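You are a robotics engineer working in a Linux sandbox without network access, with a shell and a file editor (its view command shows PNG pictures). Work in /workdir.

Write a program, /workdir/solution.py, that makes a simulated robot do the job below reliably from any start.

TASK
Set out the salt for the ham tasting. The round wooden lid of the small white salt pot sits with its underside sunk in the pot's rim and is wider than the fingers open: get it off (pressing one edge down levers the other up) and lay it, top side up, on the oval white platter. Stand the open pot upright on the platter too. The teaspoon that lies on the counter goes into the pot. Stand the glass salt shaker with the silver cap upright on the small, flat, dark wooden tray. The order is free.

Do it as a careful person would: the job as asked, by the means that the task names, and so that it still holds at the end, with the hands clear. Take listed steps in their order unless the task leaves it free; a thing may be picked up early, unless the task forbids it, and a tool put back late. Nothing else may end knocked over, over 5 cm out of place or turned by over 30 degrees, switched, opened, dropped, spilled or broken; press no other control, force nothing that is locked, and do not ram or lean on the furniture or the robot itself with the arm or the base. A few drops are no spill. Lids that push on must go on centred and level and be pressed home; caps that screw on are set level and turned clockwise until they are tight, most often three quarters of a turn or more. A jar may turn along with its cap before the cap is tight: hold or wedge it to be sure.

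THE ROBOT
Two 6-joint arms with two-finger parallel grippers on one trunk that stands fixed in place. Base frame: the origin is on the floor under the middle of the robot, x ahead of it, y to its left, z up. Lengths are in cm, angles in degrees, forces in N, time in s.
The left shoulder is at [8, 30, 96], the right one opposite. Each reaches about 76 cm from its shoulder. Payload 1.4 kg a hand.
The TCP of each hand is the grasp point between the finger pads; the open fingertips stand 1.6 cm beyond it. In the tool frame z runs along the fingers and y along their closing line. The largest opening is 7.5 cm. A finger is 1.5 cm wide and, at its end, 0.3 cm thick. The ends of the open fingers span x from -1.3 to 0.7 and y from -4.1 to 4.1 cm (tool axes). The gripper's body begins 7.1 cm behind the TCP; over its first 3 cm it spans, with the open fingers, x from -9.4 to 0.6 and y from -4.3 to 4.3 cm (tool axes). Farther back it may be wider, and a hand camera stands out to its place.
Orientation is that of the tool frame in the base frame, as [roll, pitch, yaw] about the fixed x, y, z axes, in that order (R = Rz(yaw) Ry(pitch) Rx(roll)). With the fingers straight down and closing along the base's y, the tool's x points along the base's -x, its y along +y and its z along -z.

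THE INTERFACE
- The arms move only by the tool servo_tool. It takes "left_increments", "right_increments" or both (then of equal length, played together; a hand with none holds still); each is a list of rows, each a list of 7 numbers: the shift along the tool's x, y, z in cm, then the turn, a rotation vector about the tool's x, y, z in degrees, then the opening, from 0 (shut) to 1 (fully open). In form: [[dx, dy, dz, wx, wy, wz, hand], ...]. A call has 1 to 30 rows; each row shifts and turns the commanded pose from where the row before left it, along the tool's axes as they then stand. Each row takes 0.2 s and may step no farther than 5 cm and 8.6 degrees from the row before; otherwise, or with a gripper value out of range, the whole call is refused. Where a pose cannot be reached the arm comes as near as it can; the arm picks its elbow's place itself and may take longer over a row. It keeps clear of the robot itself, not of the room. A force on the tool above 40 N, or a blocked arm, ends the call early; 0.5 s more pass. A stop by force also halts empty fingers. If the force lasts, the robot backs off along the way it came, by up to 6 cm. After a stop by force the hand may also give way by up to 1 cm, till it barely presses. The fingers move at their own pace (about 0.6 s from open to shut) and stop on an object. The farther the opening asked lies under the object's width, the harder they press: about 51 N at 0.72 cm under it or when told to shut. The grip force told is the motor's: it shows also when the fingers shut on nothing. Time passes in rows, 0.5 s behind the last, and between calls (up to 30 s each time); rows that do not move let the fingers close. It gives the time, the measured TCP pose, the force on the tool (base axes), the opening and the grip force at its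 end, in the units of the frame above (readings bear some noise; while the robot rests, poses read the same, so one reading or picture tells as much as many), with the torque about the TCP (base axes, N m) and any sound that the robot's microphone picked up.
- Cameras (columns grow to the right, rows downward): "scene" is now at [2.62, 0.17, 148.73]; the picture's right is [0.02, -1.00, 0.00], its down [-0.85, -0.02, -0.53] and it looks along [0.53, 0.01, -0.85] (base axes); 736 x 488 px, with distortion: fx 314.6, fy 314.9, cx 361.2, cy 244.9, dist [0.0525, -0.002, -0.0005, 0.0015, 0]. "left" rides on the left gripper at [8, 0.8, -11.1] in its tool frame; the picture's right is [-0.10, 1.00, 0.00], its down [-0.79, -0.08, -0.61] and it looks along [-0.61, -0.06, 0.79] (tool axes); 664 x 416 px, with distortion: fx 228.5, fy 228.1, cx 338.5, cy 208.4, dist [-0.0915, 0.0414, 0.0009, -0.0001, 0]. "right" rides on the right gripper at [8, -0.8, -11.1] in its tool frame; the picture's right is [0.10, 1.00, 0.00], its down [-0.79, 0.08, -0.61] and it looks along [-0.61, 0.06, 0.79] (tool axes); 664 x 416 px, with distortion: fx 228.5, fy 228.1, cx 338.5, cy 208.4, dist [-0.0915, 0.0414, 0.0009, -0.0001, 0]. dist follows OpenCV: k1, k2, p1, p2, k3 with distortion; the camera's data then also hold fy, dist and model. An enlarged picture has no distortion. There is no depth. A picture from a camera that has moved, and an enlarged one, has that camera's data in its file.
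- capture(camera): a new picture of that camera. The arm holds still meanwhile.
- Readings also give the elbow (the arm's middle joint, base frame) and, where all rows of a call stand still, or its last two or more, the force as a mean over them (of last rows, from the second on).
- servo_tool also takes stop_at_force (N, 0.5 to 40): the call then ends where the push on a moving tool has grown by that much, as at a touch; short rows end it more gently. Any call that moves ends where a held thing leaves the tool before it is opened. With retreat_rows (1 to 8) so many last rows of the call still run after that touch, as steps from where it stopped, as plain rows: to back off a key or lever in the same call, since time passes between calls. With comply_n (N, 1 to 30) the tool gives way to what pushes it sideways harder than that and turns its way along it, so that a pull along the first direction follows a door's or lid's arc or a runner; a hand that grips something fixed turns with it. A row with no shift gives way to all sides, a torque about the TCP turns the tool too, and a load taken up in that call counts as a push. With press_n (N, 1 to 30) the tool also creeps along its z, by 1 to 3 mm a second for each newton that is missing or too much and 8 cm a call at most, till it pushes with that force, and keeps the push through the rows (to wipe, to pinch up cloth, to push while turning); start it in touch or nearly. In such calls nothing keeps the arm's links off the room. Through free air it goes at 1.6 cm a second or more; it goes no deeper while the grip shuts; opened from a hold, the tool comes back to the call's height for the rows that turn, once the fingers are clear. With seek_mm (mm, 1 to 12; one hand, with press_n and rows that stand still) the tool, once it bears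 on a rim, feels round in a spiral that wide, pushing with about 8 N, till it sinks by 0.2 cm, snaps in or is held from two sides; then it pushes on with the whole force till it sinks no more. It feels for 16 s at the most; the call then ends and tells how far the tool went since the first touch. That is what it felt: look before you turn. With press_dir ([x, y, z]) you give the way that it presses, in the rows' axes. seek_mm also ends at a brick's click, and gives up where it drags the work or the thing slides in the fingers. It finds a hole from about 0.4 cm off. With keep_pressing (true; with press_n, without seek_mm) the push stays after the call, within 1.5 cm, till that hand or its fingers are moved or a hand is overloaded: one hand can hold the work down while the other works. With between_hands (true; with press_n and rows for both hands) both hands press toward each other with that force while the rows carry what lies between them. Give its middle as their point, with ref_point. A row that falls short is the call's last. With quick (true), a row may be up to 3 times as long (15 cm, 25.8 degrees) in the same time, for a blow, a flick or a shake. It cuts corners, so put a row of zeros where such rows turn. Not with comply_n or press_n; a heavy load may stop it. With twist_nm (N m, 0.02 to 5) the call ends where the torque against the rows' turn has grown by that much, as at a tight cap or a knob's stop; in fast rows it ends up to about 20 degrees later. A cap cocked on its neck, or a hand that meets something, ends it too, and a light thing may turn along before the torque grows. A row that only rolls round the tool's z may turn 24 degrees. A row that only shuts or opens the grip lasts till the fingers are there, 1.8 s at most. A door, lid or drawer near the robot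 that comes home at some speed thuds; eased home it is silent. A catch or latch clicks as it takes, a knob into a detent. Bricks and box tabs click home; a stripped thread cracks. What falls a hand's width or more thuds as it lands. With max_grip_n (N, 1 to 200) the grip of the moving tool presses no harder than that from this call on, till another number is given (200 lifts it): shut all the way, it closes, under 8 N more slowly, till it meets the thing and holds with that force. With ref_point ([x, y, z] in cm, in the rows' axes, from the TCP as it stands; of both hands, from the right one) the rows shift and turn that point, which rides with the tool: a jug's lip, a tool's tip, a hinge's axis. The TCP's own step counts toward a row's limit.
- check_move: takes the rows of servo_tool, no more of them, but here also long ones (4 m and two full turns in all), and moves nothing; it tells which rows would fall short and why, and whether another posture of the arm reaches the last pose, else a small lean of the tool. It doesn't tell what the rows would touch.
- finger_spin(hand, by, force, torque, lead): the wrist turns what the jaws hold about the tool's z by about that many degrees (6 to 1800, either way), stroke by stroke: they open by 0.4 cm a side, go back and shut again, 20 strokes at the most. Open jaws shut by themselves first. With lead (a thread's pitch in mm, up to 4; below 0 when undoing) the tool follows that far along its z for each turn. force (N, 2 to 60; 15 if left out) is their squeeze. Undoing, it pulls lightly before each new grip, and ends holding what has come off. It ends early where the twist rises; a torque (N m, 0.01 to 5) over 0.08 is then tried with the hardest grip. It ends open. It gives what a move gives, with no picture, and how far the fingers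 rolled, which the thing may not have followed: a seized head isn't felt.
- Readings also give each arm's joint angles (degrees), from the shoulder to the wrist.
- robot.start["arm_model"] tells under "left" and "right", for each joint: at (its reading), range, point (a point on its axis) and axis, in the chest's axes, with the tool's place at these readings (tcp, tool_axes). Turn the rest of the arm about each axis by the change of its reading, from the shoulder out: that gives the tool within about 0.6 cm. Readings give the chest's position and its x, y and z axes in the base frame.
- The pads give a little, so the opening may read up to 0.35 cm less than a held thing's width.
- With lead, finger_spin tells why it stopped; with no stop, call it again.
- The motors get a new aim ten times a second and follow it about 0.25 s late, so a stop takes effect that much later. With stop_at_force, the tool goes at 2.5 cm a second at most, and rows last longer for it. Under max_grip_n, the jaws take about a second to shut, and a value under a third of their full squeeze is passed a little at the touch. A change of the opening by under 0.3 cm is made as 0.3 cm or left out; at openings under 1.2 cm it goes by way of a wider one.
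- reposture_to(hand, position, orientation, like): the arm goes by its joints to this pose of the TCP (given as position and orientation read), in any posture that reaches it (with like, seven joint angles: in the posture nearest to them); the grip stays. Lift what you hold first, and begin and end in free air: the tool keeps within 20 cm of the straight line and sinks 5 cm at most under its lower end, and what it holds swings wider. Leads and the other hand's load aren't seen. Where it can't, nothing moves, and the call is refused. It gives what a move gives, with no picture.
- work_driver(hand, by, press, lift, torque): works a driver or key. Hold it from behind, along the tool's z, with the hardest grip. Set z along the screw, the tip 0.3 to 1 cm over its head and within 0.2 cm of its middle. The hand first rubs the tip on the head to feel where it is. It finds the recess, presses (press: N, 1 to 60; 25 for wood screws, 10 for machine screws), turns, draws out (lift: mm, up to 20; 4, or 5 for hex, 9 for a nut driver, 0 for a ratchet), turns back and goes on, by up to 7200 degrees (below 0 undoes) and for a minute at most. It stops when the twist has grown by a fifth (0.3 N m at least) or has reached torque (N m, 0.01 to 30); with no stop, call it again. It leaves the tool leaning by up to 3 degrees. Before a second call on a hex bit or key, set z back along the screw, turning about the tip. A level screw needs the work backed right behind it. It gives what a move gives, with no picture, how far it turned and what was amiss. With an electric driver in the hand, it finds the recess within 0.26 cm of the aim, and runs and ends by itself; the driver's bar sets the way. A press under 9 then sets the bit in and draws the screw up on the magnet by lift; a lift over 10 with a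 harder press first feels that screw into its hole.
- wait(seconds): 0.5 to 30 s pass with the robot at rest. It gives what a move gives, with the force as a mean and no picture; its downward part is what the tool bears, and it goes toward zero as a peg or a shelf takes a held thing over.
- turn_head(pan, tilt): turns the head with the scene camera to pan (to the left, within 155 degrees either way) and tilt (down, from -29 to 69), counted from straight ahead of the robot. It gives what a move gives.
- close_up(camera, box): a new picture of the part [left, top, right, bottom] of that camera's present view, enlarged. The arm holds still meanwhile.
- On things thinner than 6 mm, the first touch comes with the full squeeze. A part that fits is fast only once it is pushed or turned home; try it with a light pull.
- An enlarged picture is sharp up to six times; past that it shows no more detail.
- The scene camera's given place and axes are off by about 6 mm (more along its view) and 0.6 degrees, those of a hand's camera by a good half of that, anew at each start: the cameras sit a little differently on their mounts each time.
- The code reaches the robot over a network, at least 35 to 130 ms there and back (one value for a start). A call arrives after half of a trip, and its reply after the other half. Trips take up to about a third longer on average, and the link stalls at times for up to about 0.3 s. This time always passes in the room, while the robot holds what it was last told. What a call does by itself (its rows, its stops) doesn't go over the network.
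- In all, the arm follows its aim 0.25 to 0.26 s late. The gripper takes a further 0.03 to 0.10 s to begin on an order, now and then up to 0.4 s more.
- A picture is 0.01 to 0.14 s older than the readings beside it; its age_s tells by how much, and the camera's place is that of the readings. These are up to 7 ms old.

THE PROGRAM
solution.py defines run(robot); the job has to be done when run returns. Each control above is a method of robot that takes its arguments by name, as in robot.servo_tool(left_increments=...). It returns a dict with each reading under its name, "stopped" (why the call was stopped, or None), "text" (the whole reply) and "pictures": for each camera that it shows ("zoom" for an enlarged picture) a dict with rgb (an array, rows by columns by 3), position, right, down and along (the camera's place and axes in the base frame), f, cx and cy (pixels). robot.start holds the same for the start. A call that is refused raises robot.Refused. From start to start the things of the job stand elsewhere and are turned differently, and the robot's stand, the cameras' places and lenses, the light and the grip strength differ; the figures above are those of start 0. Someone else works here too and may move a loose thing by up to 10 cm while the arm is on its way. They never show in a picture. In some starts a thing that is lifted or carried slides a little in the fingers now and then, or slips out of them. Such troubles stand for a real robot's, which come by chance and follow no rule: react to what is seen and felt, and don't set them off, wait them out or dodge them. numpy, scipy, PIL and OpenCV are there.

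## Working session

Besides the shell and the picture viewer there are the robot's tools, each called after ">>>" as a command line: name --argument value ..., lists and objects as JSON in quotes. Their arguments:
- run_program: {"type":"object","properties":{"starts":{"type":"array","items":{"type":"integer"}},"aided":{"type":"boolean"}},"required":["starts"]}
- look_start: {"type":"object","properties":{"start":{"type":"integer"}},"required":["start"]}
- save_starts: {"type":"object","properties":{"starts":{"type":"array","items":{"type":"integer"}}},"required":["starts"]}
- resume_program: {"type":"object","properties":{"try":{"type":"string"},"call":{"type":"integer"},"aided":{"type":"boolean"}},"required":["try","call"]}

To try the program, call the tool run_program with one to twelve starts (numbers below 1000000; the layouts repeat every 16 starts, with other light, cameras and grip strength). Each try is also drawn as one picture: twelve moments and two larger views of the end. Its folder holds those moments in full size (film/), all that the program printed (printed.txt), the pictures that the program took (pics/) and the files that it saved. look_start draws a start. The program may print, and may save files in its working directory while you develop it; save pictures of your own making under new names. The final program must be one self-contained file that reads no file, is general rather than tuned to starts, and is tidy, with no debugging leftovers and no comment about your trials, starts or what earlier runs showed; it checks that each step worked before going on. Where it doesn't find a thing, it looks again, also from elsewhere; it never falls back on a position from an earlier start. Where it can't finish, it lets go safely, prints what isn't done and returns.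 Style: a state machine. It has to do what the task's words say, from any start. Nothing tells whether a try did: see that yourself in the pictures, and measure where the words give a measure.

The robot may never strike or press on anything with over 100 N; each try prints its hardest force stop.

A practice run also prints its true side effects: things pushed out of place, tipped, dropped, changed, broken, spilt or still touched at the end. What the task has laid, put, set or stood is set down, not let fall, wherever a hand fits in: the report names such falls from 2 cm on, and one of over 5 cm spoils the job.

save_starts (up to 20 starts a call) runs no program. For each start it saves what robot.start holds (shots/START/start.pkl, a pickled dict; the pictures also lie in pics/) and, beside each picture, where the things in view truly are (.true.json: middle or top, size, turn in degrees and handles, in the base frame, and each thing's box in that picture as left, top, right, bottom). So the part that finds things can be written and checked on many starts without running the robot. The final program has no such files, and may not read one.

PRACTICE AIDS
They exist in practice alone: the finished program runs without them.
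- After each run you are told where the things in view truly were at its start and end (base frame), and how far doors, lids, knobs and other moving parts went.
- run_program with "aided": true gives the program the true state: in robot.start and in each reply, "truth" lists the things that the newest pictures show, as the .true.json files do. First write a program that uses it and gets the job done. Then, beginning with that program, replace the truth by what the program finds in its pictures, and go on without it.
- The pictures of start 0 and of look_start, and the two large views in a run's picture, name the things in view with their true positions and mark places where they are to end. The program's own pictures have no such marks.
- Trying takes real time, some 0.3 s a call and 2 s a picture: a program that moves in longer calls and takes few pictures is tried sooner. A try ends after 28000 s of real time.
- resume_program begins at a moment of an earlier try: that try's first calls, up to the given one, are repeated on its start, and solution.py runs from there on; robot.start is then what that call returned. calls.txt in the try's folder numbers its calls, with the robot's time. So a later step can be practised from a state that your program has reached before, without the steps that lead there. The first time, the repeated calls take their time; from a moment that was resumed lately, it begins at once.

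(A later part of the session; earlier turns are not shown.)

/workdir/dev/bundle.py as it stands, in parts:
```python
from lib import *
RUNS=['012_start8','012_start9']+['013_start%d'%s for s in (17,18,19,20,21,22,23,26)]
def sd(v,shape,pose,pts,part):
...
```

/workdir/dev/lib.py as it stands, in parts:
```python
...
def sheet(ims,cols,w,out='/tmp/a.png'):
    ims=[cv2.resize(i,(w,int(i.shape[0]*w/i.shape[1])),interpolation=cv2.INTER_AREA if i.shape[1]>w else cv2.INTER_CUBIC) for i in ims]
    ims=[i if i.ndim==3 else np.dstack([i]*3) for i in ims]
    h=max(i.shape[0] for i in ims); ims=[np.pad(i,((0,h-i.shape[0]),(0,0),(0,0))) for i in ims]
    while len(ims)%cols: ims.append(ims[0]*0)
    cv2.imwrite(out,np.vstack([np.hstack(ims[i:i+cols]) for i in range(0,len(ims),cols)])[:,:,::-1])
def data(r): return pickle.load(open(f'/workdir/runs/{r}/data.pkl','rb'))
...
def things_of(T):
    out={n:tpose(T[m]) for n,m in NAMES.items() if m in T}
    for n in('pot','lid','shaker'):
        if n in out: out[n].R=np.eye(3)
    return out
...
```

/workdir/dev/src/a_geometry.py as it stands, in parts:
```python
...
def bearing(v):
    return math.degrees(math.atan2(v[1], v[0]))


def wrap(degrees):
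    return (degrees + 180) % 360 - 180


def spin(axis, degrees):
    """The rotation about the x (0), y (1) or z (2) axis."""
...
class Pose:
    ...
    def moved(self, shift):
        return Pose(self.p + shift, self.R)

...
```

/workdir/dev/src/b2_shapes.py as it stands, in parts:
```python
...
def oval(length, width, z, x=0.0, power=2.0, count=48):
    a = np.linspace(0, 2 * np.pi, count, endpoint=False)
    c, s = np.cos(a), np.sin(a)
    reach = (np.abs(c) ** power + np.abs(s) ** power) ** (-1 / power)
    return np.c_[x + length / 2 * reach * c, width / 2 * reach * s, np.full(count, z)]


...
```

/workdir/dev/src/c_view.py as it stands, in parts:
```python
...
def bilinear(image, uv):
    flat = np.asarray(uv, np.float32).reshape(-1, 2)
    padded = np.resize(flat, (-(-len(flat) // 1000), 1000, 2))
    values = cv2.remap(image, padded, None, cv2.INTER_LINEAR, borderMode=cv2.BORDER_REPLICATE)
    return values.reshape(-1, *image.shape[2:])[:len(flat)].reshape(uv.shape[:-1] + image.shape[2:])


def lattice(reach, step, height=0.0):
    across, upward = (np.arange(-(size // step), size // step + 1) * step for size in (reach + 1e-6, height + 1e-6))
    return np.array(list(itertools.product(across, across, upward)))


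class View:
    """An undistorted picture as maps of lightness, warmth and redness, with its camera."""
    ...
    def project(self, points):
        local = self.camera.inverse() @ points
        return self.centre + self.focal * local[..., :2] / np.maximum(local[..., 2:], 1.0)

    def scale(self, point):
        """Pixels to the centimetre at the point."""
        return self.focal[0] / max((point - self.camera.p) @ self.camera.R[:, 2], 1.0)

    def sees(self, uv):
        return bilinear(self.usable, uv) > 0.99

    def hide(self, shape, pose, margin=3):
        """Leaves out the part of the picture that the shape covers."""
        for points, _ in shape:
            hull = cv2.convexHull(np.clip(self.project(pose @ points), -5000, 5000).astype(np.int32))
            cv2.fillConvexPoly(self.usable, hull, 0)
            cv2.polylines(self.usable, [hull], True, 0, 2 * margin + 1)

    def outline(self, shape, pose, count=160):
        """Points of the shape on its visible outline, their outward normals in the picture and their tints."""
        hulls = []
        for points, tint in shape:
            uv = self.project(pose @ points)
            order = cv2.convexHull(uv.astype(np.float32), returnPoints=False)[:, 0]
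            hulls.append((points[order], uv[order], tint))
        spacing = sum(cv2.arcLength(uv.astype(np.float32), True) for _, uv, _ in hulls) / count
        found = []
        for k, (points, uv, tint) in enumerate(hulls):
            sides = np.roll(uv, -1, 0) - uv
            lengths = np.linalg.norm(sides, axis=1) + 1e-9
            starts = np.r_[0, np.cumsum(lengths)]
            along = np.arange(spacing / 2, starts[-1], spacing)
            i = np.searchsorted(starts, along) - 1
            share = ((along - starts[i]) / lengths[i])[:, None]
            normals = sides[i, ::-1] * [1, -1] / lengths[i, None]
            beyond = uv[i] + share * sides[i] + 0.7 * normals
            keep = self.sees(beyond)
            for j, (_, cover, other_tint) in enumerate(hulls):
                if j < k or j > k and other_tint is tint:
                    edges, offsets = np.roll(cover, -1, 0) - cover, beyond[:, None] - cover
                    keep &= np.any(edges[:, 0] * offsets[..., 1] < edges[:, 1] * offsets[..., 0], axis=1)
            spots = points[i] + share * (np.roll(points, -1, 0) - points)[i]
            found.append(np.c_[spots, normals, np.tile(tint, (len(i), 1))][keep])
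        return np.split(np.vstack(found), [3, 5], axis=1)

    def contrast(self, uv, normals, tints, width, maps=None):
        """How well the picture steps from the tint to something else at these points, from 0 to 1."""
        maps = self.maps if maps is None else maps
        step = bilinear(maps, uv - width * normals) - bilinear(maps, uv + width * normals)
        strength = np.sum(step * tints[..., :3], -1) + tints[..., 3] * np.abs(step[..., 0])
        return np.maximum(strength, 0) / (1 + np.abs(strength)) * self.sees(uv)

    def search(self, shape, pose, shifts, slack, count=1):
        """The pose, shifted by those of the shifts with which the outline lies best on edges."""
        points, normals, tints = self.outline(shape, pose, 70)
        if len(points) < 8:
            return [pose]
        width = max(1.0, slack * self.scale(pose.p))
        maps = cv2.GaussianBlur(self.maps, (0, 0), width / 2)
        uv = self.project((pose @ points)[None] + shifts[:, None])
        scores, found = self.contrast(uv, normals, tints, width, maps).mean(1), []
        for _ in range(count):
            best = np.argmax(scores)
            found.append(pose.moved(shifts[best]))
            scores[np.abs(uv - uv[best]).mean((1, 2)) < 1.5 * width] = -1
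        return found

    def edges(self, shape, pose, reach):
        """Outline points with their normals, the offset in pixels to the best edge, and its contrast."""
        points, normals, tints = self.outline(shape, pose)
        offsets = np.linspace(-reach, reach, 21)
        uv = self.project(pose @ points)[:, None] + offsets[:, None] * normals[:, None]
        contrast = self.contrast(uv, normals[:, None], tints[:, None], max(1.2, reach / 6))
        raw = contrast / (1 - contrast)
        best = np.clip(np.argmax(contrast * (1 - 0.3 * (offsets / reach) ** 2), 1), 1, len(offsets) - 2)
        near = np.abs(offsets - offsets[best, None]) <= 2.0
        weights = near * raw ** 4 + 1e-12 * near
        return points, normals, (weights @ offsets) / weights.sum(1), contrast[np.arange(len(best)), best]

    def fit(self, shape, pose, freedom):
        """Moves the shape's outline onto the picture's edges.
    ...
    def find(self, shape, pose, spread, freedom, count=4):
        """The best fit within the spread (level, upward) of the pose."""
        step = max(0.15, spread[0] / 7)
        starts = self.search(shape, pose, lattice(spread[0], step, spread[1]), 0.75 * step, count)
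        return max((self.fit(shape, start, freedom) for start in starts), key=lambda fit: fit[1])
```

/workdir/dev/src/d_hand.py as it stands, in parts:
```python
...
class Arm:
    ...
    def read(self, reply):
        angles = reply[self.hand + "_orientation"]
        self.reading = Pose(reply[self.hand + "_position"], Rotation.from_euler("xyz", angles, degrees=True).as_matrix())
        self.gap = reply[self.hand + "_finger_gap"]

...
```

View /tmp/a.png

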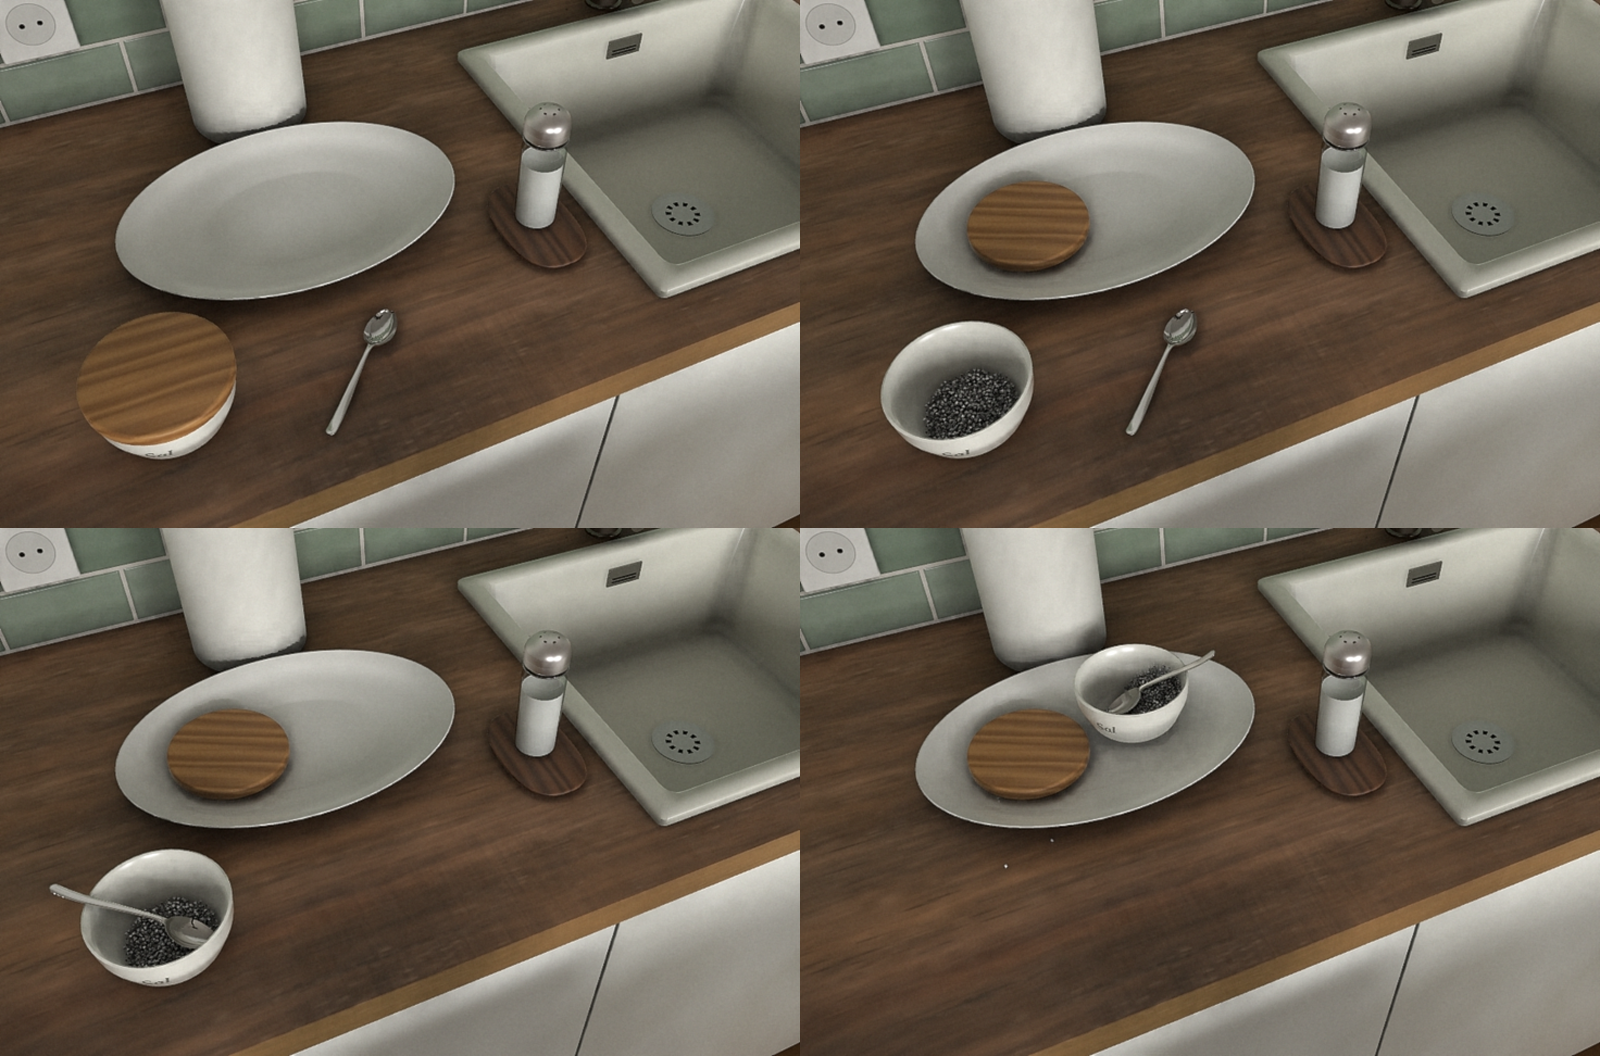

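```bash
cd /workdir/dev; python - <<'E'
import re
s=open('src/c_view.py').read()
old=s[s.index('    def search(self'):s.index('    def edges(self')]
new='''    def search(self, shape, poses, shifts, slack, count, whole=False):
        """Those of the poses, shifted by those of the shifts, with which the outline lies best on edges."""
        width = max(1.0, slack * self.scale(np.mean([pose.p for pose in poses], 0)))
        maps, found = cv2.GaussianBlur(self.maps, (0, 0), width / 2), []
        for pose in poses:
            points, normals, tints = self.outline(shape, pose, 50 if whole else 70, whole)
            if len(points) < 8:
                continue
            uv = self.project((pose @ points)[None] + shifts[:, None])
            seen = self.sees(uv).sum(1)
            scores = self.contrast(uv, normals, tints, width, maps).sum(1) / np.maximum(seen, 0.7 * len(points))
            for _ in range(count):
                best = np.argmax(scores)
                found.append((scores[best], pose.moved(shifts[best]), uv[best]))
                scores[np.abs(uv - uv[best]).mean((1, 2)) < 1.5 * width] = -1
        return [pose for _, pose, _ in sorted(found, key=lambda entry: -entry[0])[:count]]

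'''
s=s.replace(old,new)
s=s.replace('def outline(self, shape, pose, count=160):','def outline(self, shape, pose, count=160, whole=False):').replace('keep = self.sees(beyond)','keep = self.sees(beyond) | whole')
s=s.replace('starts = self.search(shape, pose, lattice(spread[0], step, spread[1]), 0.75 * step, count)','starts = self.search(shape, [pose], lattice(spread[0], step, spread[1]), 0.75 * step, count) or [pose]')
open('src/c_view.py','w').write(s)
E
cat > h1.py <<'E'
from lib import *
import time
R=['012_start8','012_start9']+['013_start%d'%s for s in (17,18,19,20,21,22,23,26)]
cfg={'platter':(PLATTER,1.5,range(0,180,30)),'pot':(CLOSED_POT,.8,[0]),'shaker':(SHAKER,.6,[0]),'tray':(TRAY,.7,range(0,180,15)),'spoon':(SPOON,.6,range(0,360,9))}
for name in sys.argv[1:]:
  sh,step,yaws=cfg[name]
  for r in R:
    D=data(r); T=things_of(D['truth']); v=View(D['pics']['all']); mid=T['platter'].p+[-12,-8,0]
    if name=='tray': v.hide(SHAKER,v.find(SHAKER,T['shaker'],(2,0),[1,1,1,0,0,0])[0])
    t=time.time()
    poses=[Pose(mid+[x,y,0],spin(2,a)) for x in(-12,12) for y in(-36,-12,12,36) for a in yaws]
    st=v.search(sh,poses,lattice(12,step),.75*step,6,True); t1=time.time()-t
    out=[]
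    for p in st:
        q,s=v.fit(sh,p,[1,1,1,0,0,10 if len(yaws)>1 else 0]); c=v.edges(sh,q,4)
        out.append('%s%.2f/%.2f'%('*' if np.linalg.norm((q.p-T[name].p)[:2])<2.5 and (len(yaws)==1 or abs(wrap((bearing(q.R[:,0])-bearing(T[name].R[:,0]))*(1 if name=='spoon' else 2)))<20) else ' ',s,np.mean(c[3]*(np.abs(c[2])<1.6))))
    print(name,r[4:],'%.1fs'%t1,' '.join(out))
E
python h1.py platter pot shaker tray spoon
```

```text
platter start8 0.3s *1.00/0.76 *1.00/0.76 *1.00/0.76  0.12/0.11  0.16/0.15  0.13/0.12
platter start9 0.2s *0.74/0.57 *0.75/0.58 *0.91/0.69  0.33/0.28  0.37/0.29 *0.40/0.32
platter start17 0.2s *0.79/0.61  0.37/0.30 *0.95/0.73  0.23/0.19  0.17/0.15  0.35/0.29
platter start18 0.2s *0.96/0.73 *0.88/0.67  0.16/0.13 *0.76/0.58  0.16/0.14  0.21/0.16
platter start19 0.2s *0.93/0.71 *0.93/0.71  0.27/0.21  0.28/0.23  0.09/0.11  0.10/0.13
platter start20 0.2s *1.00/0.77 *0.37/0.29 *0.91/0.70  0.06/0.08  0.16/0.14  0.19/0.15
platter start21 0.2s *0.96/0.71 *0.96/0.71 *0.97/0.71 *0.38/0.27  0.09/0.08  0.31/0.24
platter start22 0.2s *0.95/0.74 *0.83/0.65  0.18/0.16  0.20/0.17  0.16/0.15  0.11/0.09
platter start23 0.2s *0.91/0.69 *0.94/0.70  0.08/0.07  0.21/0.17  0.09/0.08  0.25/0.20
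platter start26 0.2s *0.88/0.68 *0.88/0.69  0.21/0.20  0.09/0.13  0.10/0.09  0.12/0.13
pot start8 0.1s *0.88/0.64 *0.88/0.64 *0.89/0.65  0.14/0.14  0.17/0.19  0.16/0.18
pot start9 0.1s *0.93/0.66 *0.93/0.66 *0.93/0.66  0.18/0.19  0.15/0.16  0.15/0.17
pot start17 0.1s *0.93/0.70 *0.92/0.69 *0.94/0.71 *0.92/0.70  0.19/0.18 *0.94/0.71
pot start18 0.1s *0.90/0.66 *0.90/0.66  0.23/0.23 *0.87/0.64  0.15/0.16 *0.85/0.63
pot start19 0.1s *0.85/0.64 *0.87/0.65 *0.87/0.65  0.20/0.19  0.21/0.20 *0.25/0.20
pot start20 0.1s *0.76/0.58 *0.76/0.58  0.23/0.21 *0.79/0.60  0.17/0.18  0.14/0.15
pot start21 0.1s *0.99/0.71 *0.87/0.64  0.25/0.22 *0.95/0.69 *0.97/0.70 *0.97/0.70
pot start22 0.1s *0.82/0.62 *0.81/0.61 *0.82/0.62 *0.88/0.65  0.12/0.17  0.15/0.17
pot start23 0.1s *0.90/0.68 *0.91/0.69 *0.90/0.68 *0.86/0.66  0.25/0.26  0.27/0.24
pot start26 0.1s *0.85/0.66 *0.85/0.66  0.18/0.20 *0.24/0.21  0.19/0.21  0.13/0.15
shaker start8 0.1s *0.95/0.65 *0.51/0.36 *0.36/0.26  0.18/0.15 *0.46/0.32 *0.94/0.64
shaker start9 0.1s *0.91/0.63 *0.49/0.36 *0.45/0.33  0.22/0.17  0.22/0.17 *0.91/0.63
shaker start17 0.1s *0.94/0.68 *0.57/0.40 *0.47/0.32  0.25/0.19  0.42/0.30  0.13/0.12
shaker start18 0.1s *0.80/0.56  0.41/0.29 *0.46/0.32  0.21/0.16  0.16/0.15  0.14/0.12
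shaker start19 0.1s *0.67/0.49 *0.40/0.29  0.31/0.24  0.31/0.24  0.19/0.17  0.26/0.21
shaker start20 0.1s *0.86/0.60 *0.85/0.60 *0.35/0.24 *0.52/0.36  0.17/0.13  0.17/0.13
shaker start21 0.1s *0.90/0.61 *0.45/0.29  0.48/0.33  0.28/0.19  0.19/0.16 *0.41/0.27
shaker start22 0.1s *0.96/0.69  0.35/0.25 *0.57/0.40  0.20/0.17 *0.57/0.40  0.11/0.10
shaker start23 0.1s *0.80/0.59 *0.79/0.58 *0.40/0.29  0.16/0.13  0.23/0.17 *0.41/0.31
shaker start26 0.1s *0.88/0.64 *0.53/0.40 *0.90/0.64 *0.29/0.22  0.19/0.17  0.50/0.37
tray start8 1.8s  0.33/0.26  0.37/0.33 *0.83/0.54  0.63/0.40 *0.83/0.54  0.62/0.39
tray start9 1.4s *0.84/0.55 *0.84/0.55 *0.84/0.55 *0.72/0.47 *0.84/0.54  0.46/0.35
tray start17 1.3s  0.48/0.33  0.45/0.33  0.55/0.36  0.53/0.36  0.48/0.33  0.44/0.31
tray start18 1.4s *0.80/0.50 *0.76/0.47  0.32/0.31  0.49/0.35 *0.84/0.52  0.42/0.30
tray start19 1.3s  0.45/0.32 *0.73/0.51  0.64/0.39  0.44/0.32  0.47/0.35 *0.71/0.51
tray start20 1.4s *0.79/0.50 *0.78/0.49  0.38/0.29 *0.81/0.51  0.35/0.25  0.35/0.26
tray start21 1.3s  0.39/0.36 *0.88/0.52 *0.88/0.52  0.33/0.30  0.41/0.33  0.44/0.32
tray start22 1.3s  0.47/0.37  0.36/0.31  0.38/0.30  0.56/0.43  0.42/0.33  0.44/0.35
tray start23 1.3s *0.95/0.58 *0.94/0.58  0.35/0.31  0.39/0.33 *0.93/0.58 *0.95/0.59
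tray start26 1.3s *0.95/0.62  0.41/0.34  0.44/0.37  0.42/0.35  0.46/0.32  0.36/0.26
spoon start8 7.6s *0.99/0.78 *0.99/0.78 *0.96/0.76  0.44/0.37  0.34/0.29 *0.99/0.78
spoon start9 6.2s *0.98/0.74 *0.98/0.74  0.68/0.48  0.54/0.39  0.55/0.39 *0.98/0.74
spoon start17 6.0s *0.99/0.80 *0.99/0.80 *0.99/0.80 *0.99/0.79 *0.99/0.80  0.52/0.43
spoon start18 6.2s *0.97/0.75 *0.98/0.75 *0.64/0.50 *0.93/0.72 *0.96/0.74  0.40/0.33
spoon start19 5.9s *0.99/0.78 *0.99/0.77 *1.00/0.78  0.46/0.37 *0.99/0.77  0.24/0.22
spoon start20 5.8s *0.99/0.77 *0.99/0.77  0.40/0.31 *0.95/0.75  0.40/0.32 *0.67/0.52
spoon start21 6.1s *0.99/0.75 *0.99/0.75 *1.00/0.75  0.41/0.34  0.35/0.29  0.38/0.33
spoon start22 5.9s *0.97/0.78 *0.94/0.75 *0.95/0.76  0.45/0.37 *0.97/0.78 *0.98/0.78
spoon start23 6.2s *1.00/0.77 *1.00/0.77 *0.97/0.74  0.42/0.32  0.39/0.29  0.51/0.37
spoon start26 6.0s *0.98/0.76 *0.95/0.74  0.43/0.29  0.36/0.26  0.37/0.27  0.40/0.30
```

```bash
cd /workdir/dev; python -c "
from lib import *
R=['012_start8','012_start9']+['013_start%d'%s for s in (17,19,21,22)]
ims=[]
for r in R:
    v=View(data(r)['pics']['all']); m=cv2.GaussianBlur(v.maps,(0,0),1.5)
    red=m[...,2]; ims.append(np.clip(128+(red-np.median(red))*2500,0,255).astype(np.uint8))
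    L=v.maps[...,0]; t=cv2.GaussianBlur(np.abs(L-cv2.GaussianBlur(L,(0,0),3)),(0,0),3); ims.append(np.clip(t*3000,0,255).astype(np.uint8))
sheet(ims,4,420)"
```

```text
(no output)
```

View /tmp/a.png

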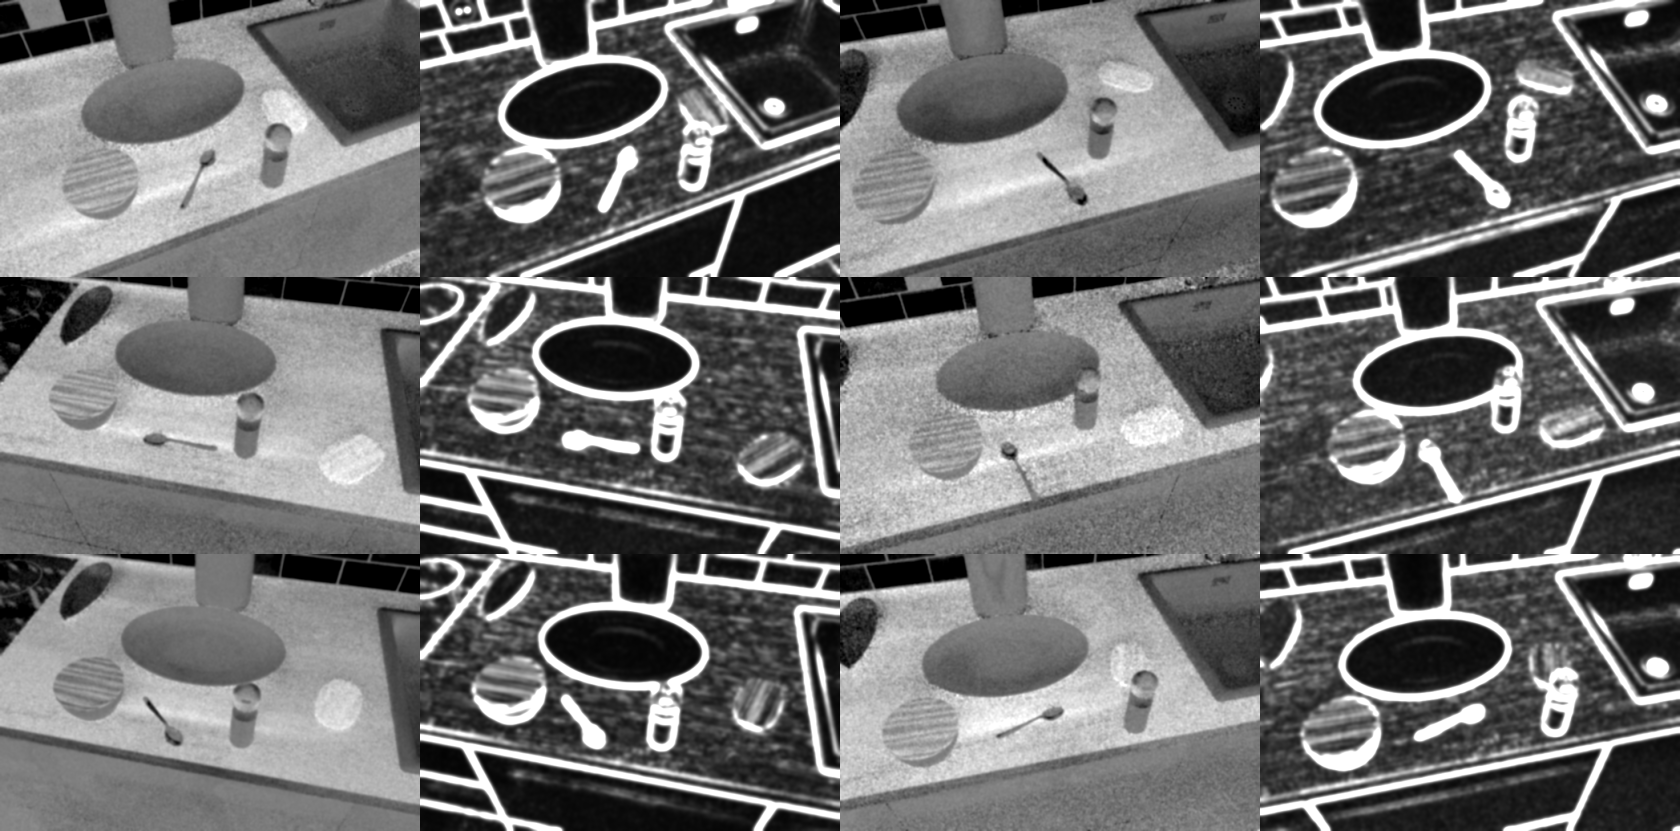

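```bash
cd /workdir/dev; cat > h2.py <<'E'
from lib import *
R=['012_start8','012_start9']+['013_start%d'%s for s in (17,18,19,20,21,22,23,26)]
ims=[]
for r in R:
    D=data(r); T=things_of(D['truth']); v=View(D['pics']['all']); mid=T['platter'].p+[-12,-8,0]
    v.hide(SHAKER,v.find(SHAKER,T['shaker'],(2,0),[1,1,1,0,0,0])[0])
    white=np.median(bilinear(v.rgb,v.project(T['platter']@oval(20,14,1))),0)
    rgb=cv2.GaussianBlur(v.rgb,(0,0),2)/white*white.mean(); r_,g,b=cv2.split(rgb)
    hue=(r_-g)/(np.maximum(r_-b,0)+6); hue2=(r_-2*g+b)/(r_+g+b+5)
    P=mid+lattice(45,1.0); P=P[np.abs(P[:,0]-mid[0])<24]
    disc=lattice(3.5,.7); disc=disc[np.linalg.norm(disc,axis=1)<3.6]
    uv=v.project(P[:,None]+disc); s=v.sees(uv); o=r[4:]
    for m in (v.maps[...,2],hue,hue2):
        sc=(bilinear(m,uv)*s).sum(1)/np.maximum(s.sum(1),1)-1*(s.mean(1)<.5); d=np.linalg.norm((P-T['tray'].p)[:,:2],axis=1)
        base=np.percentile(sc,75); o+=' | %.3f other %.3f base %.3f ratio %.2f'%(sc[d<4].max(),sc[d>8].max(),base,(sc[d>8].max()-base)/(sc[d<4].max()-base))
    print(o); ims.append(np.clip(hue*400,0,255).astype(np.uint8))
sheet(ims,4,400)
E
python h2.py
```

```text
start8 | 0.033 other 0.027 base 0.012 ratio 0.73 | 0.530 other 0.531 base 0.484 ratio 1.01 | 0.049 other 0.043 base 0.027 ratio 0.71
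start9 | 0.015 other 0.018 base 0.001 ratio 1.22 | 0.526 other 0.554 base 0.490 ratio 1.79 | 0.043 other 0.046 base 0.028 ratio 1.23
start17 | 0.035 other 0.029 base 0.016 ratio 0.68 | 0.546 other 0.552 base 0.517 ratio 1.21 | 0.051 other 0.045 base 0.032 ratio 0.65
start18 | 0.043 other 0.042 base 0.020 ratio 0.95 | 0.552 other 0.562 base 0.499 ratio 1.21 | 0.050 other 0.048 base 0.027 ratio 0.93
start19 | 0.028 other 0.020 base 0.004 ratio 0.66 | 0.539 other 0.538 base 0.494 ratio 0.99 | 0.053 other 0.044 base 0.028 ratio 0.63
start20 | 0.026 other 0.020 base 0.006 ratio 0.69 | 0.539 other 0.538 base 0.496 ratio 0.98 | 0.048 other 0.042 base 0.027 ratio 0.70
start21 | 0.042 other 0.039 base 0.023 ratio 0.84 | 0.542 other 0.550 base 0.507 ratio 1.24 | 0.052 other 0.048 base 0.031 ratio 0.80
start22 | 0.038 other 0.046 base 0.024 ratio 1.56 | 0.519 other 0.560 base 0.492 ratio 2.51 | 0.040 other 0.047 base 0.024 ratio 1.42
start23 | 0.022 other 0.027 base 0.005 ratio 1.30 | 0.537 other 0.948 base 0.515 ratio 19.33 | 0.048 other 0.053 base 0.030 ratio 1.29
start26 | 0.041 other 0.033 base 0.014 ratio 0.70 | 0.540 other 0.546 base 0.487 ratio 1.11 | 0.054 other 0.047 base 0.027 ratio 0.73
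```

View /tmp/a.png

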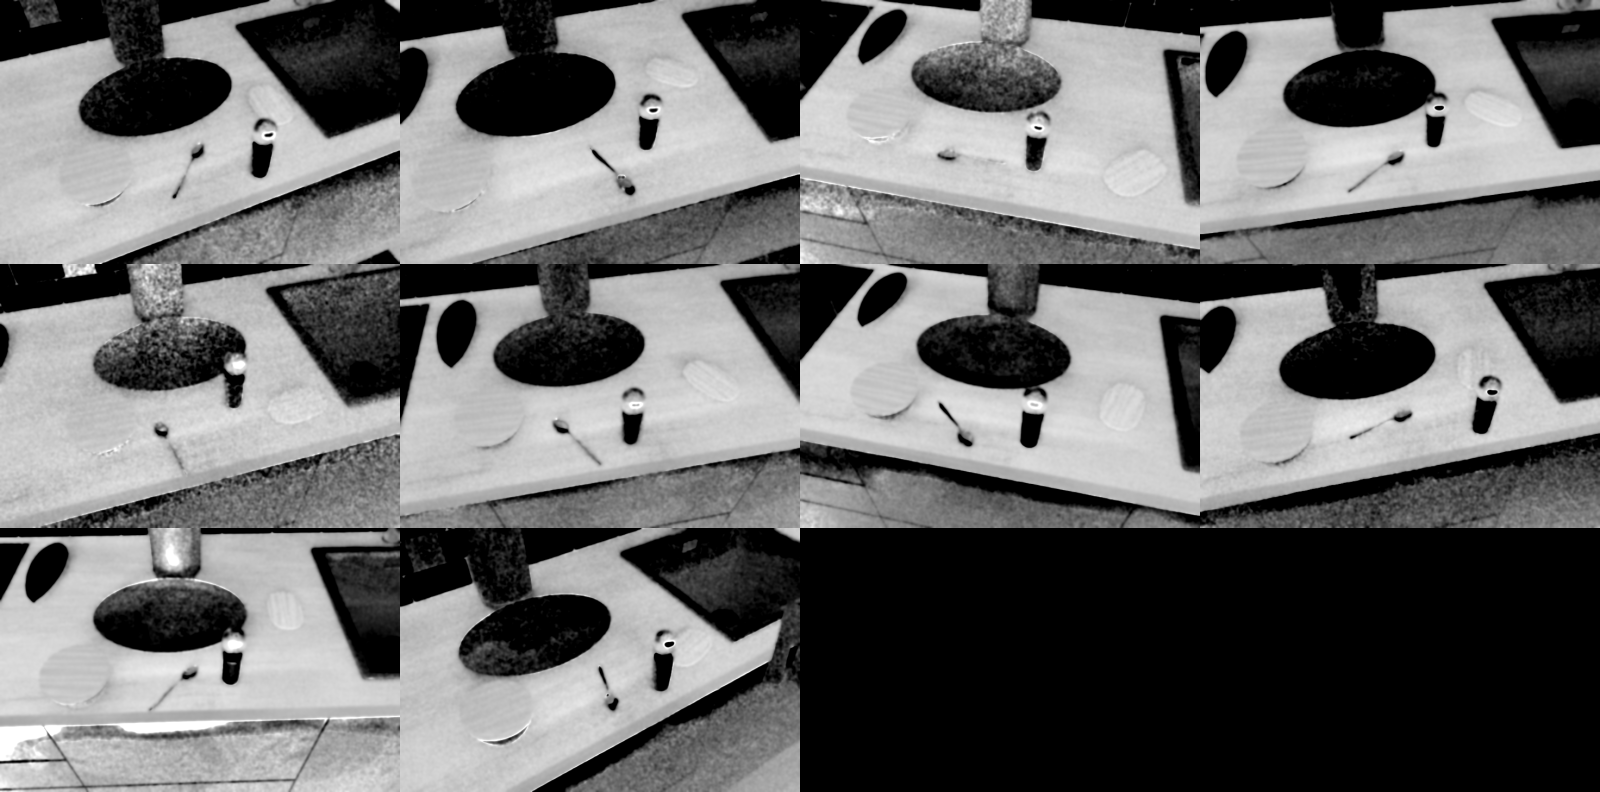

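```bash
cd /workdir/dev; cat > h2.py <<'E'
from lib import *
R=['012_start8','012_start9']+['013_start%d'%s for s in (17,18,19,20,21,22,23,26)]
ims=[]
tint=np.array(eval(sys.argv[1]),float); sh=[(TRAY[0][0],tint)]
for r in R:
    D=data(r); T=things_of(D['truth']); v=View(D['pics']['all']); mid=T['platter'].p+[-12,-8,0]
    v.hide(SHAKER,v.find(SHAKER,T['shaker'],(2,0),[1,1,1,0,0,0])[0])
    m=cv2.GaussianBlur(v.maps,(0,0),2.5); wood=np.median(bilinear(m,v.project(T['platter']@oval(44,33,0))),0)
    mask=(m[...,2]>wood[2]-0.016)&(m[...,1]>wood[1]-.07)
    v.usable*=cv2.erode(cv2.morphologyEx(mask.astype(np.uint8),cv2.MORPH_CLOSE,np.ones((3,3))),np.ones((7,7)))
    ims.append((v.rgb*v.usable[...,None]*1.5).clip(0,255).astype(np.uint8))
    poses=[Pose(mid+[x,y,0],spin(2,a)) for x in(-12,12) for y in(-36,-12,12,36) for a in range(0,180,15)]
    st=v.search(sh,poses,lattice(12,.6),.45,25,True); good=[];bad=[];first=None
    for i,p in enumerate(st):
        q,s=v.fit(sh,p,[1,1,.7,0,0,10]); c=v.edges(sh,q,4)
        ok=np.linalg.norm((q.p-T['tray'].p)[:2])<3
        (good if ok else bad).append((round(s,2),len(c[0])))
        if ok and first is None: first=i
    print(r[4:],first,max(good,default=0),sorted(bad)[::-1][:3])
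sheet(ims,4,400)
E
python h2.py "[0,0,60,5]"; python h2.py "[-4,-10,100,0]"
```

```text
start8 0 (0.87, 129) []
start9 0 (0.86, 160) [(0.47, 123), (0.47, 120), (0.44, 160)]
start17 0 (0.84, 160) [(0.54, 124), (0.52, 124), (0.51, 95)]
start18 0 (0.82, 160) [(0.4, 126), (0.37, 127), (0.37, 127)]
start19 0 (0.74, 160) [(0.53, 160), (0.53, 156), (0.53, 133)]
start20 0 (0.8, 160) [(0.5, 110), (0.5, 109), (0.43, 102)]
start21 0 (0.89, 160) [(0.52, 90), (0.47, 97), (0.43, 96)]
start22 0 (0.74, 118) [(0.5, 127), (0.5, 127), (0.5, 112)]
start23 0 (0.95, 160) [(0.3, 118), (0.29, 114), (0.27, 124)]
start26 0 (0.97, 106) [(0.51, 73), (0.49, 70), (0.44, 160)]
start8 0 (0.67, 128) [(0.71, 68), (0.71, 65), (0.7, 67)]
start9 0 (0.62, 160) []
start17 0 (0.62, 160) [(0.54, 111), (0.49, 102), (0.49, 91)]
start18 0 (0.81, 160) [(0.36, 160), (0.35, 128), (0.35, 128)]
start19 0 (0.69, 160) [(0.72, 72), (0.67, 67), (0.66, 70)]
start20 0 (0.74, 160) [(0.56, 77), (0.49, 93), (0.47, 89)]
start21 0 (0.71, 160) [(0.6, 87), (0.58, 89), (0.53, 68)]
start22 0 (0.69, 120) [(0.5, 105), (0.48, 109), (0.47, 116)]
start23 0 (0.88, 160) [(0.46, 92), (0.4, 95), (0.36, 113)]
start26 0 (0.74, 108) [(0.71, 58), (0.57, 65), (0.57, 61)]
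```

View /tmp/a.png

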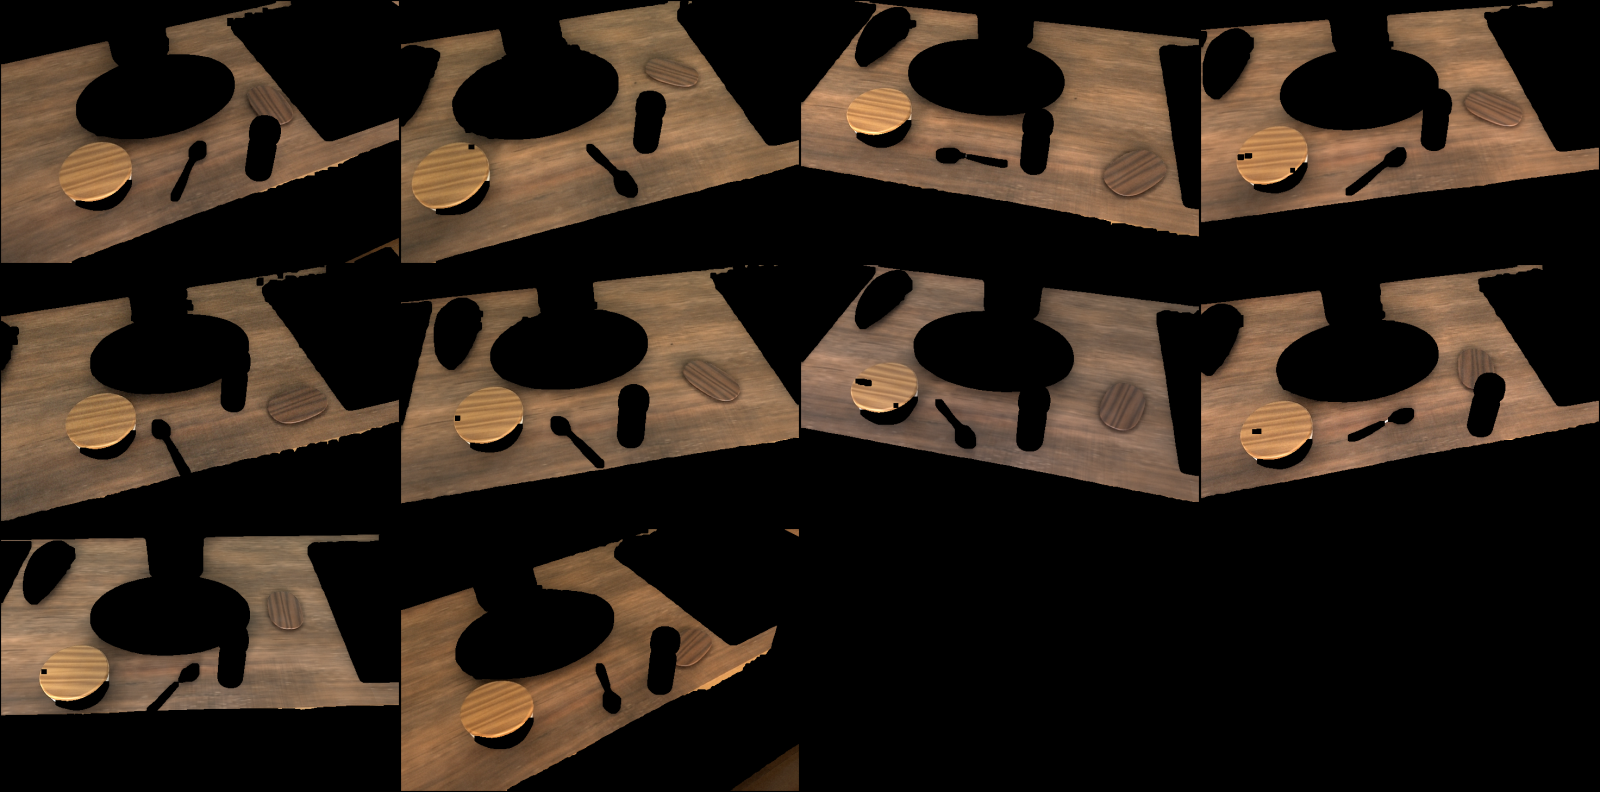

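```bash
cd /workdir/dev; grep -v '^$' ../runs/015_start8/printed.txt | cut -c1-260; cat ../solution.py; grep -v '^$' ../runs/017_start8/printed.txt | cut -c1-200 | head -30
```

```text
survey t12 bowl [45.   1.6 93. ] t0 |  lid [45.   1.6 96.4] t0 | poon [ 43.  -14.8  90.7] t0 | aker [ 37.8 -27.6  96.1] t0 | tray [ 53.  -38.4  90.4] t0 | tter [ 64.5 -15.4  91.4] t0
  sight shaker t17 q0.57 d [ 0.18 -0.79  1.22] rot [-3.07 -2.68 -0.32] gap 7.50 aker [ 37.8 -27.6  96.1] t0
  sight shaker t20 q0.61 d [-0.04 -0.04  0.07] rot [-0.04  0.29 -0.  ] gap 7.50 aker [ 37.8 -27.6  96.1] t0
  held shaker t31 q0.66 d [-0.29 -0.07  0.34] rot [-1.21 -5.02  0.99] gap 4.44 aker [ 49.3 -37.5  99.3] t2
  sight tray t31 q0.67 d [ 0.26 -0.31  0.26] rot [ 0.24 -0.66 -0.03] gap 4.44 tray [ 53.  -38.4  90.4] t0
survey t50 bowl [45.   1.6 93. ] t0 |  lid [45.   1.6 96.4] t0 | poon [ 43.  -14.8  90.7] t0 | aker [ 53.7 -38.6  97. ] t0 | tray [ 53.  -38.4  90.4] t0 | tter [ 64.5 -15.4  91.4] t0
  sight pot t58 q0.89 d [0.02 0.71 1.83] rot [-0.94 -3.71  0.25] gap 3.99 bowl [45.   1.6 93. ] t0
  sight pot t63 q0.89 d [0.01 0.04 0.08] rot [ 0.27 -0.17  0.04] gap 3.99 bowl [45.   1.6 93. ] t0
  held lid t84 q0.90 d [-2.44 -0.77  0.64] rot [-1.05 -1.15  0.15] gap 1.53  lid [60.1 -9.6 96.7] t19
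  sight platter t84 q0.82 d [ 0.07 -0.23  0.06] rot [ 0.79 -1.02 -0.09] gap 1.53 tter [ 64.5 -15.4  91.4] t0
  leave t96 tcp [60.1  -9.73 93.51] lag [-0.   -0.01  0.57]  lid [65.  -8.7 91.9] t5
  leave t98 tcp [59.6  -9.86 93.28] lag [-0.03 -0.08  0.21]  lid [64.9 -8.7 91.6] t3
  leave t100 tcp [ 57.6  -10.52  93.67] lag [-0.09 -0.19  0.42]  lid [64.9 -8.7 91.6] t2
  leave t102 tcp [ 53.52 -11.97  99.9 ] lag [-0.13 -0.28  0.19]  lid [64.9 -8.7 91.6] t2
survey t107 bowl [45.1  1.7 93. ] t0 |  lid [64.9 -8.7 91.6] t2 | poon [ 43.  -14.8  90.7] t0 | aker [ 53.7 -38.6  97. ] t0 | tray [ 53.  -38.4  90.4] t0 | tter [ 64.5 -15.4  91.4] t0
  sight spoon t114 q0.95 d [0.66 1.11 1.01] rot [-1.77 -4.57  4.28] gap 2.97 poon [ 43.  -14.8  90.7] t0
  sight spoon t117 q0.94 d [-0.1   0.11  0.15] rot [-0.04 -0.26 -0.3 ] gap 2.97 poon [ 43.  -14.8  90.7] t0
  held spoon t136 q0.51 d [ 0.81  0.89 -0.95] rot [ 1.97 -1.38  0.01] gap 0.57 poon [ 46.4   3.7 102.2] t36
  sight pot t136 q0.37 d [0.48 1.14 0.48] rot [ 3.08 -2.16  0.39] gap 0.57 bowl [45.1  1.7 93. ] t0
survey t167 bowl [45.1  1.7 93. ] t0 |  lid [64.9 -8.7 91.6] t2 | poon [46.   3.6 94.8] t28 | aker [ 53.7 -38.6  97. ] t0 | tray [ 53.  -38.4  90.4] t0 | tter [ 64.5 -15.4  91.4] t0
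  sight pot t176 q0.55 d [0.34 1.15 2.13] rot [ 0.04 -4.44 -0.22] gap 3.99 bowl [45.1  1.7 93. ] t0
  sight pot t180 q0.57 d [-0.02 -0.01  0.14] rot [ 0.3  -0.32  0.03] gap 3.99 bowl [45.1  1.7 93. ] t0
  held pot t202 q0.12 d [ 0.59  0.15 -1.38] rot [3.14 0.02 0.77] gap 0.36 bowl [ 56.5 -21.2  96.7] t6
  sight platter t202 q1.00 d [ 0.24 -0.77 -0.2 ] rot [-0.48 -0.28 -0.04] gap 0.36 tter [ 64.5 -15.4  91.4] t0
survey t232 bowl [ 66.  -20.7  93.6] t0 |  lid [64.9 -8.7 91.6] t2 | poon [ 65.9 -23.7  95.2] t36 | aker [ 53.7 -38.6  97. ] t0 | tray [ 53.  -38.4  90.4] t0 | tter [ 64.5 -15.4  91.4] t0
The salt is set out.
import sys; sys.path.insert(0,'/workdir/dev')
from lib import *
def run(robot):
    robot=Spy(robot); a=Arm(robot,'right'); a.opening=4; ims=[]
    def snap(tag):
        T=robot.T; L=robot.last
        print(tag,'t',L['time_s'],a.pose.p,'gap',a.gap,'grip',L['right_grasp_force'],'F',L['right_wrist_force'],robot.tell('salt bowl'))
    a.follow([Pose(a.aim.p-1.3*UP+.2*level(-51),spin(2,39)@spin(0,-0)@spin(2,-39)@a.aim.R)]); snap('deeper')
    a.grip(0); snap('shut')
    a.shift(4*UP,.8); snap('up')
    for i in range(3): a.shift(1.2*UP,1.3); snap('up')
    for i in range(14): a.follow([Pose(a.aim.p+[.5,-1,0],spin(2,-1.5)@a.aim.R)],2,6); snap('side')
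    print('\n'*3000)
deeper t 188.5 [41.24  7.13 95.14] gap 3.99 grip 0.1 F [0.1, 2.5, 3.0] bowl [45.1  1.7 93. ] t0
shut t 191.0 [41.9   7.09 95.77] gap 0.9 grip 50.9 F [-0.2, -0.7, 3.5] bowl [45.2  2.1 93.3] t5
up t 192.6 [40.55  6.27 96.45] gap 0.87 grip 51.2 F [-3.1, -3.6, -5.1] bowl [43.5  1.3 93.7] t8
up t 193.4 [40.59  6.41 97.53] gap 0.87 grip 50.6 F [-1.7, -1.9, -5.1] bowl [43.6  1.4 94.7] t8
up t 194.2 [40.6   6.41 98.44] gap 0.87 grip 51.1 F [-1.2, -2.3, -5.9] bowl [43.6  1.4 95.6] t8
up t 195.0 [40.66  6.46 99.63] gap 0.87 grip 51.3 F [-1.0, -0.6, -5.9] bowl [43.6  1.5 96.8] t8
side t 195.9 [41.06  5.98 99.63] gap 0.87 grip 51.7 F [1.5, 4.4, -2.7] bowl [43.9  1.1 96.8] t8
side t 196.8 [41.54  4.93 99.7 ] gap 0.87 grip 51.0 F [-0.9, -1.2, -4.8] bowl [44.2  0.  96.9] t8
side t 197.6 [42.01  3.93 99.77] gap 0.87 grip 51.2 F [4.1, 5.6, -1.6] bowl [44.6 -1.1 97. ] t8
side t 198.4 [42.48  3.04 99.71] gap 0.87 grip 51.2 F [4.5, 4.6, -1.9] bowl [44.9 -2.  97. ] t8
side t 199.2 [43.04  2.   99.81] gap 0.87 grip 50.5 F [3.5, 2.8, -3.0] bowl [45.4 -3.1 97. ] t8
side t 200.1 [43.58  1.03 99.92] gap 0.87 grip 50.9 F [3.2, 5.3, 1.3] bowl [45.8 -4.  97.2] t9
side t 200.9 [44.02  0.01 99.9 ] gap 0.87 grip 51.6 F [6.4, 5.4, -0.2] bowl [46.1 -5.1 97.2] t8
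side t 201.7 [44.55 -0.9  99.94] gap 0.87 grip 50.4 F [3.5, 5.3, -2.0] bowl [46.5 -6.  97.2] t8
side t 202.7 [45.1  -2.   99.97] gap 0.87 grip 51.3 F [6.2, 7.0, -1.4] bowl [46.9 -7.2 97.3] t8
side t 203.5 [45.67 -2.9  99.96] gap 0.87 grip 50.6 F [3.1, 2.9, -2.2] bowl [47.4 -8.1 97.3] t8
side t 204.3 [46.18 -3.82 99.94] gap 0.87 grip 51.7 F [6.5, 5.6, -0.4] bowl [47.8 -9.  97.3] t8
side t 205.2 [46.48 -4.83 99.89] gap 0.87 grip 51.6 F [0.0, 1.6, -4.3] bowl [ 48.  -10.   97.3] t8
side t 206.1 [47.01 -5.78 99.93] gap 0.87 grip 51.3 F [3.6, 1.9, -1.8] bowl [ 48.4 -11.   97.3] t8
side t 206.9 [ 47.58  -6.79 100.03] gap 0.87 grip 51.0 F [2.7, 2.1, -1.9] bowl [ 48.8 -12.1  97.4] t8
```

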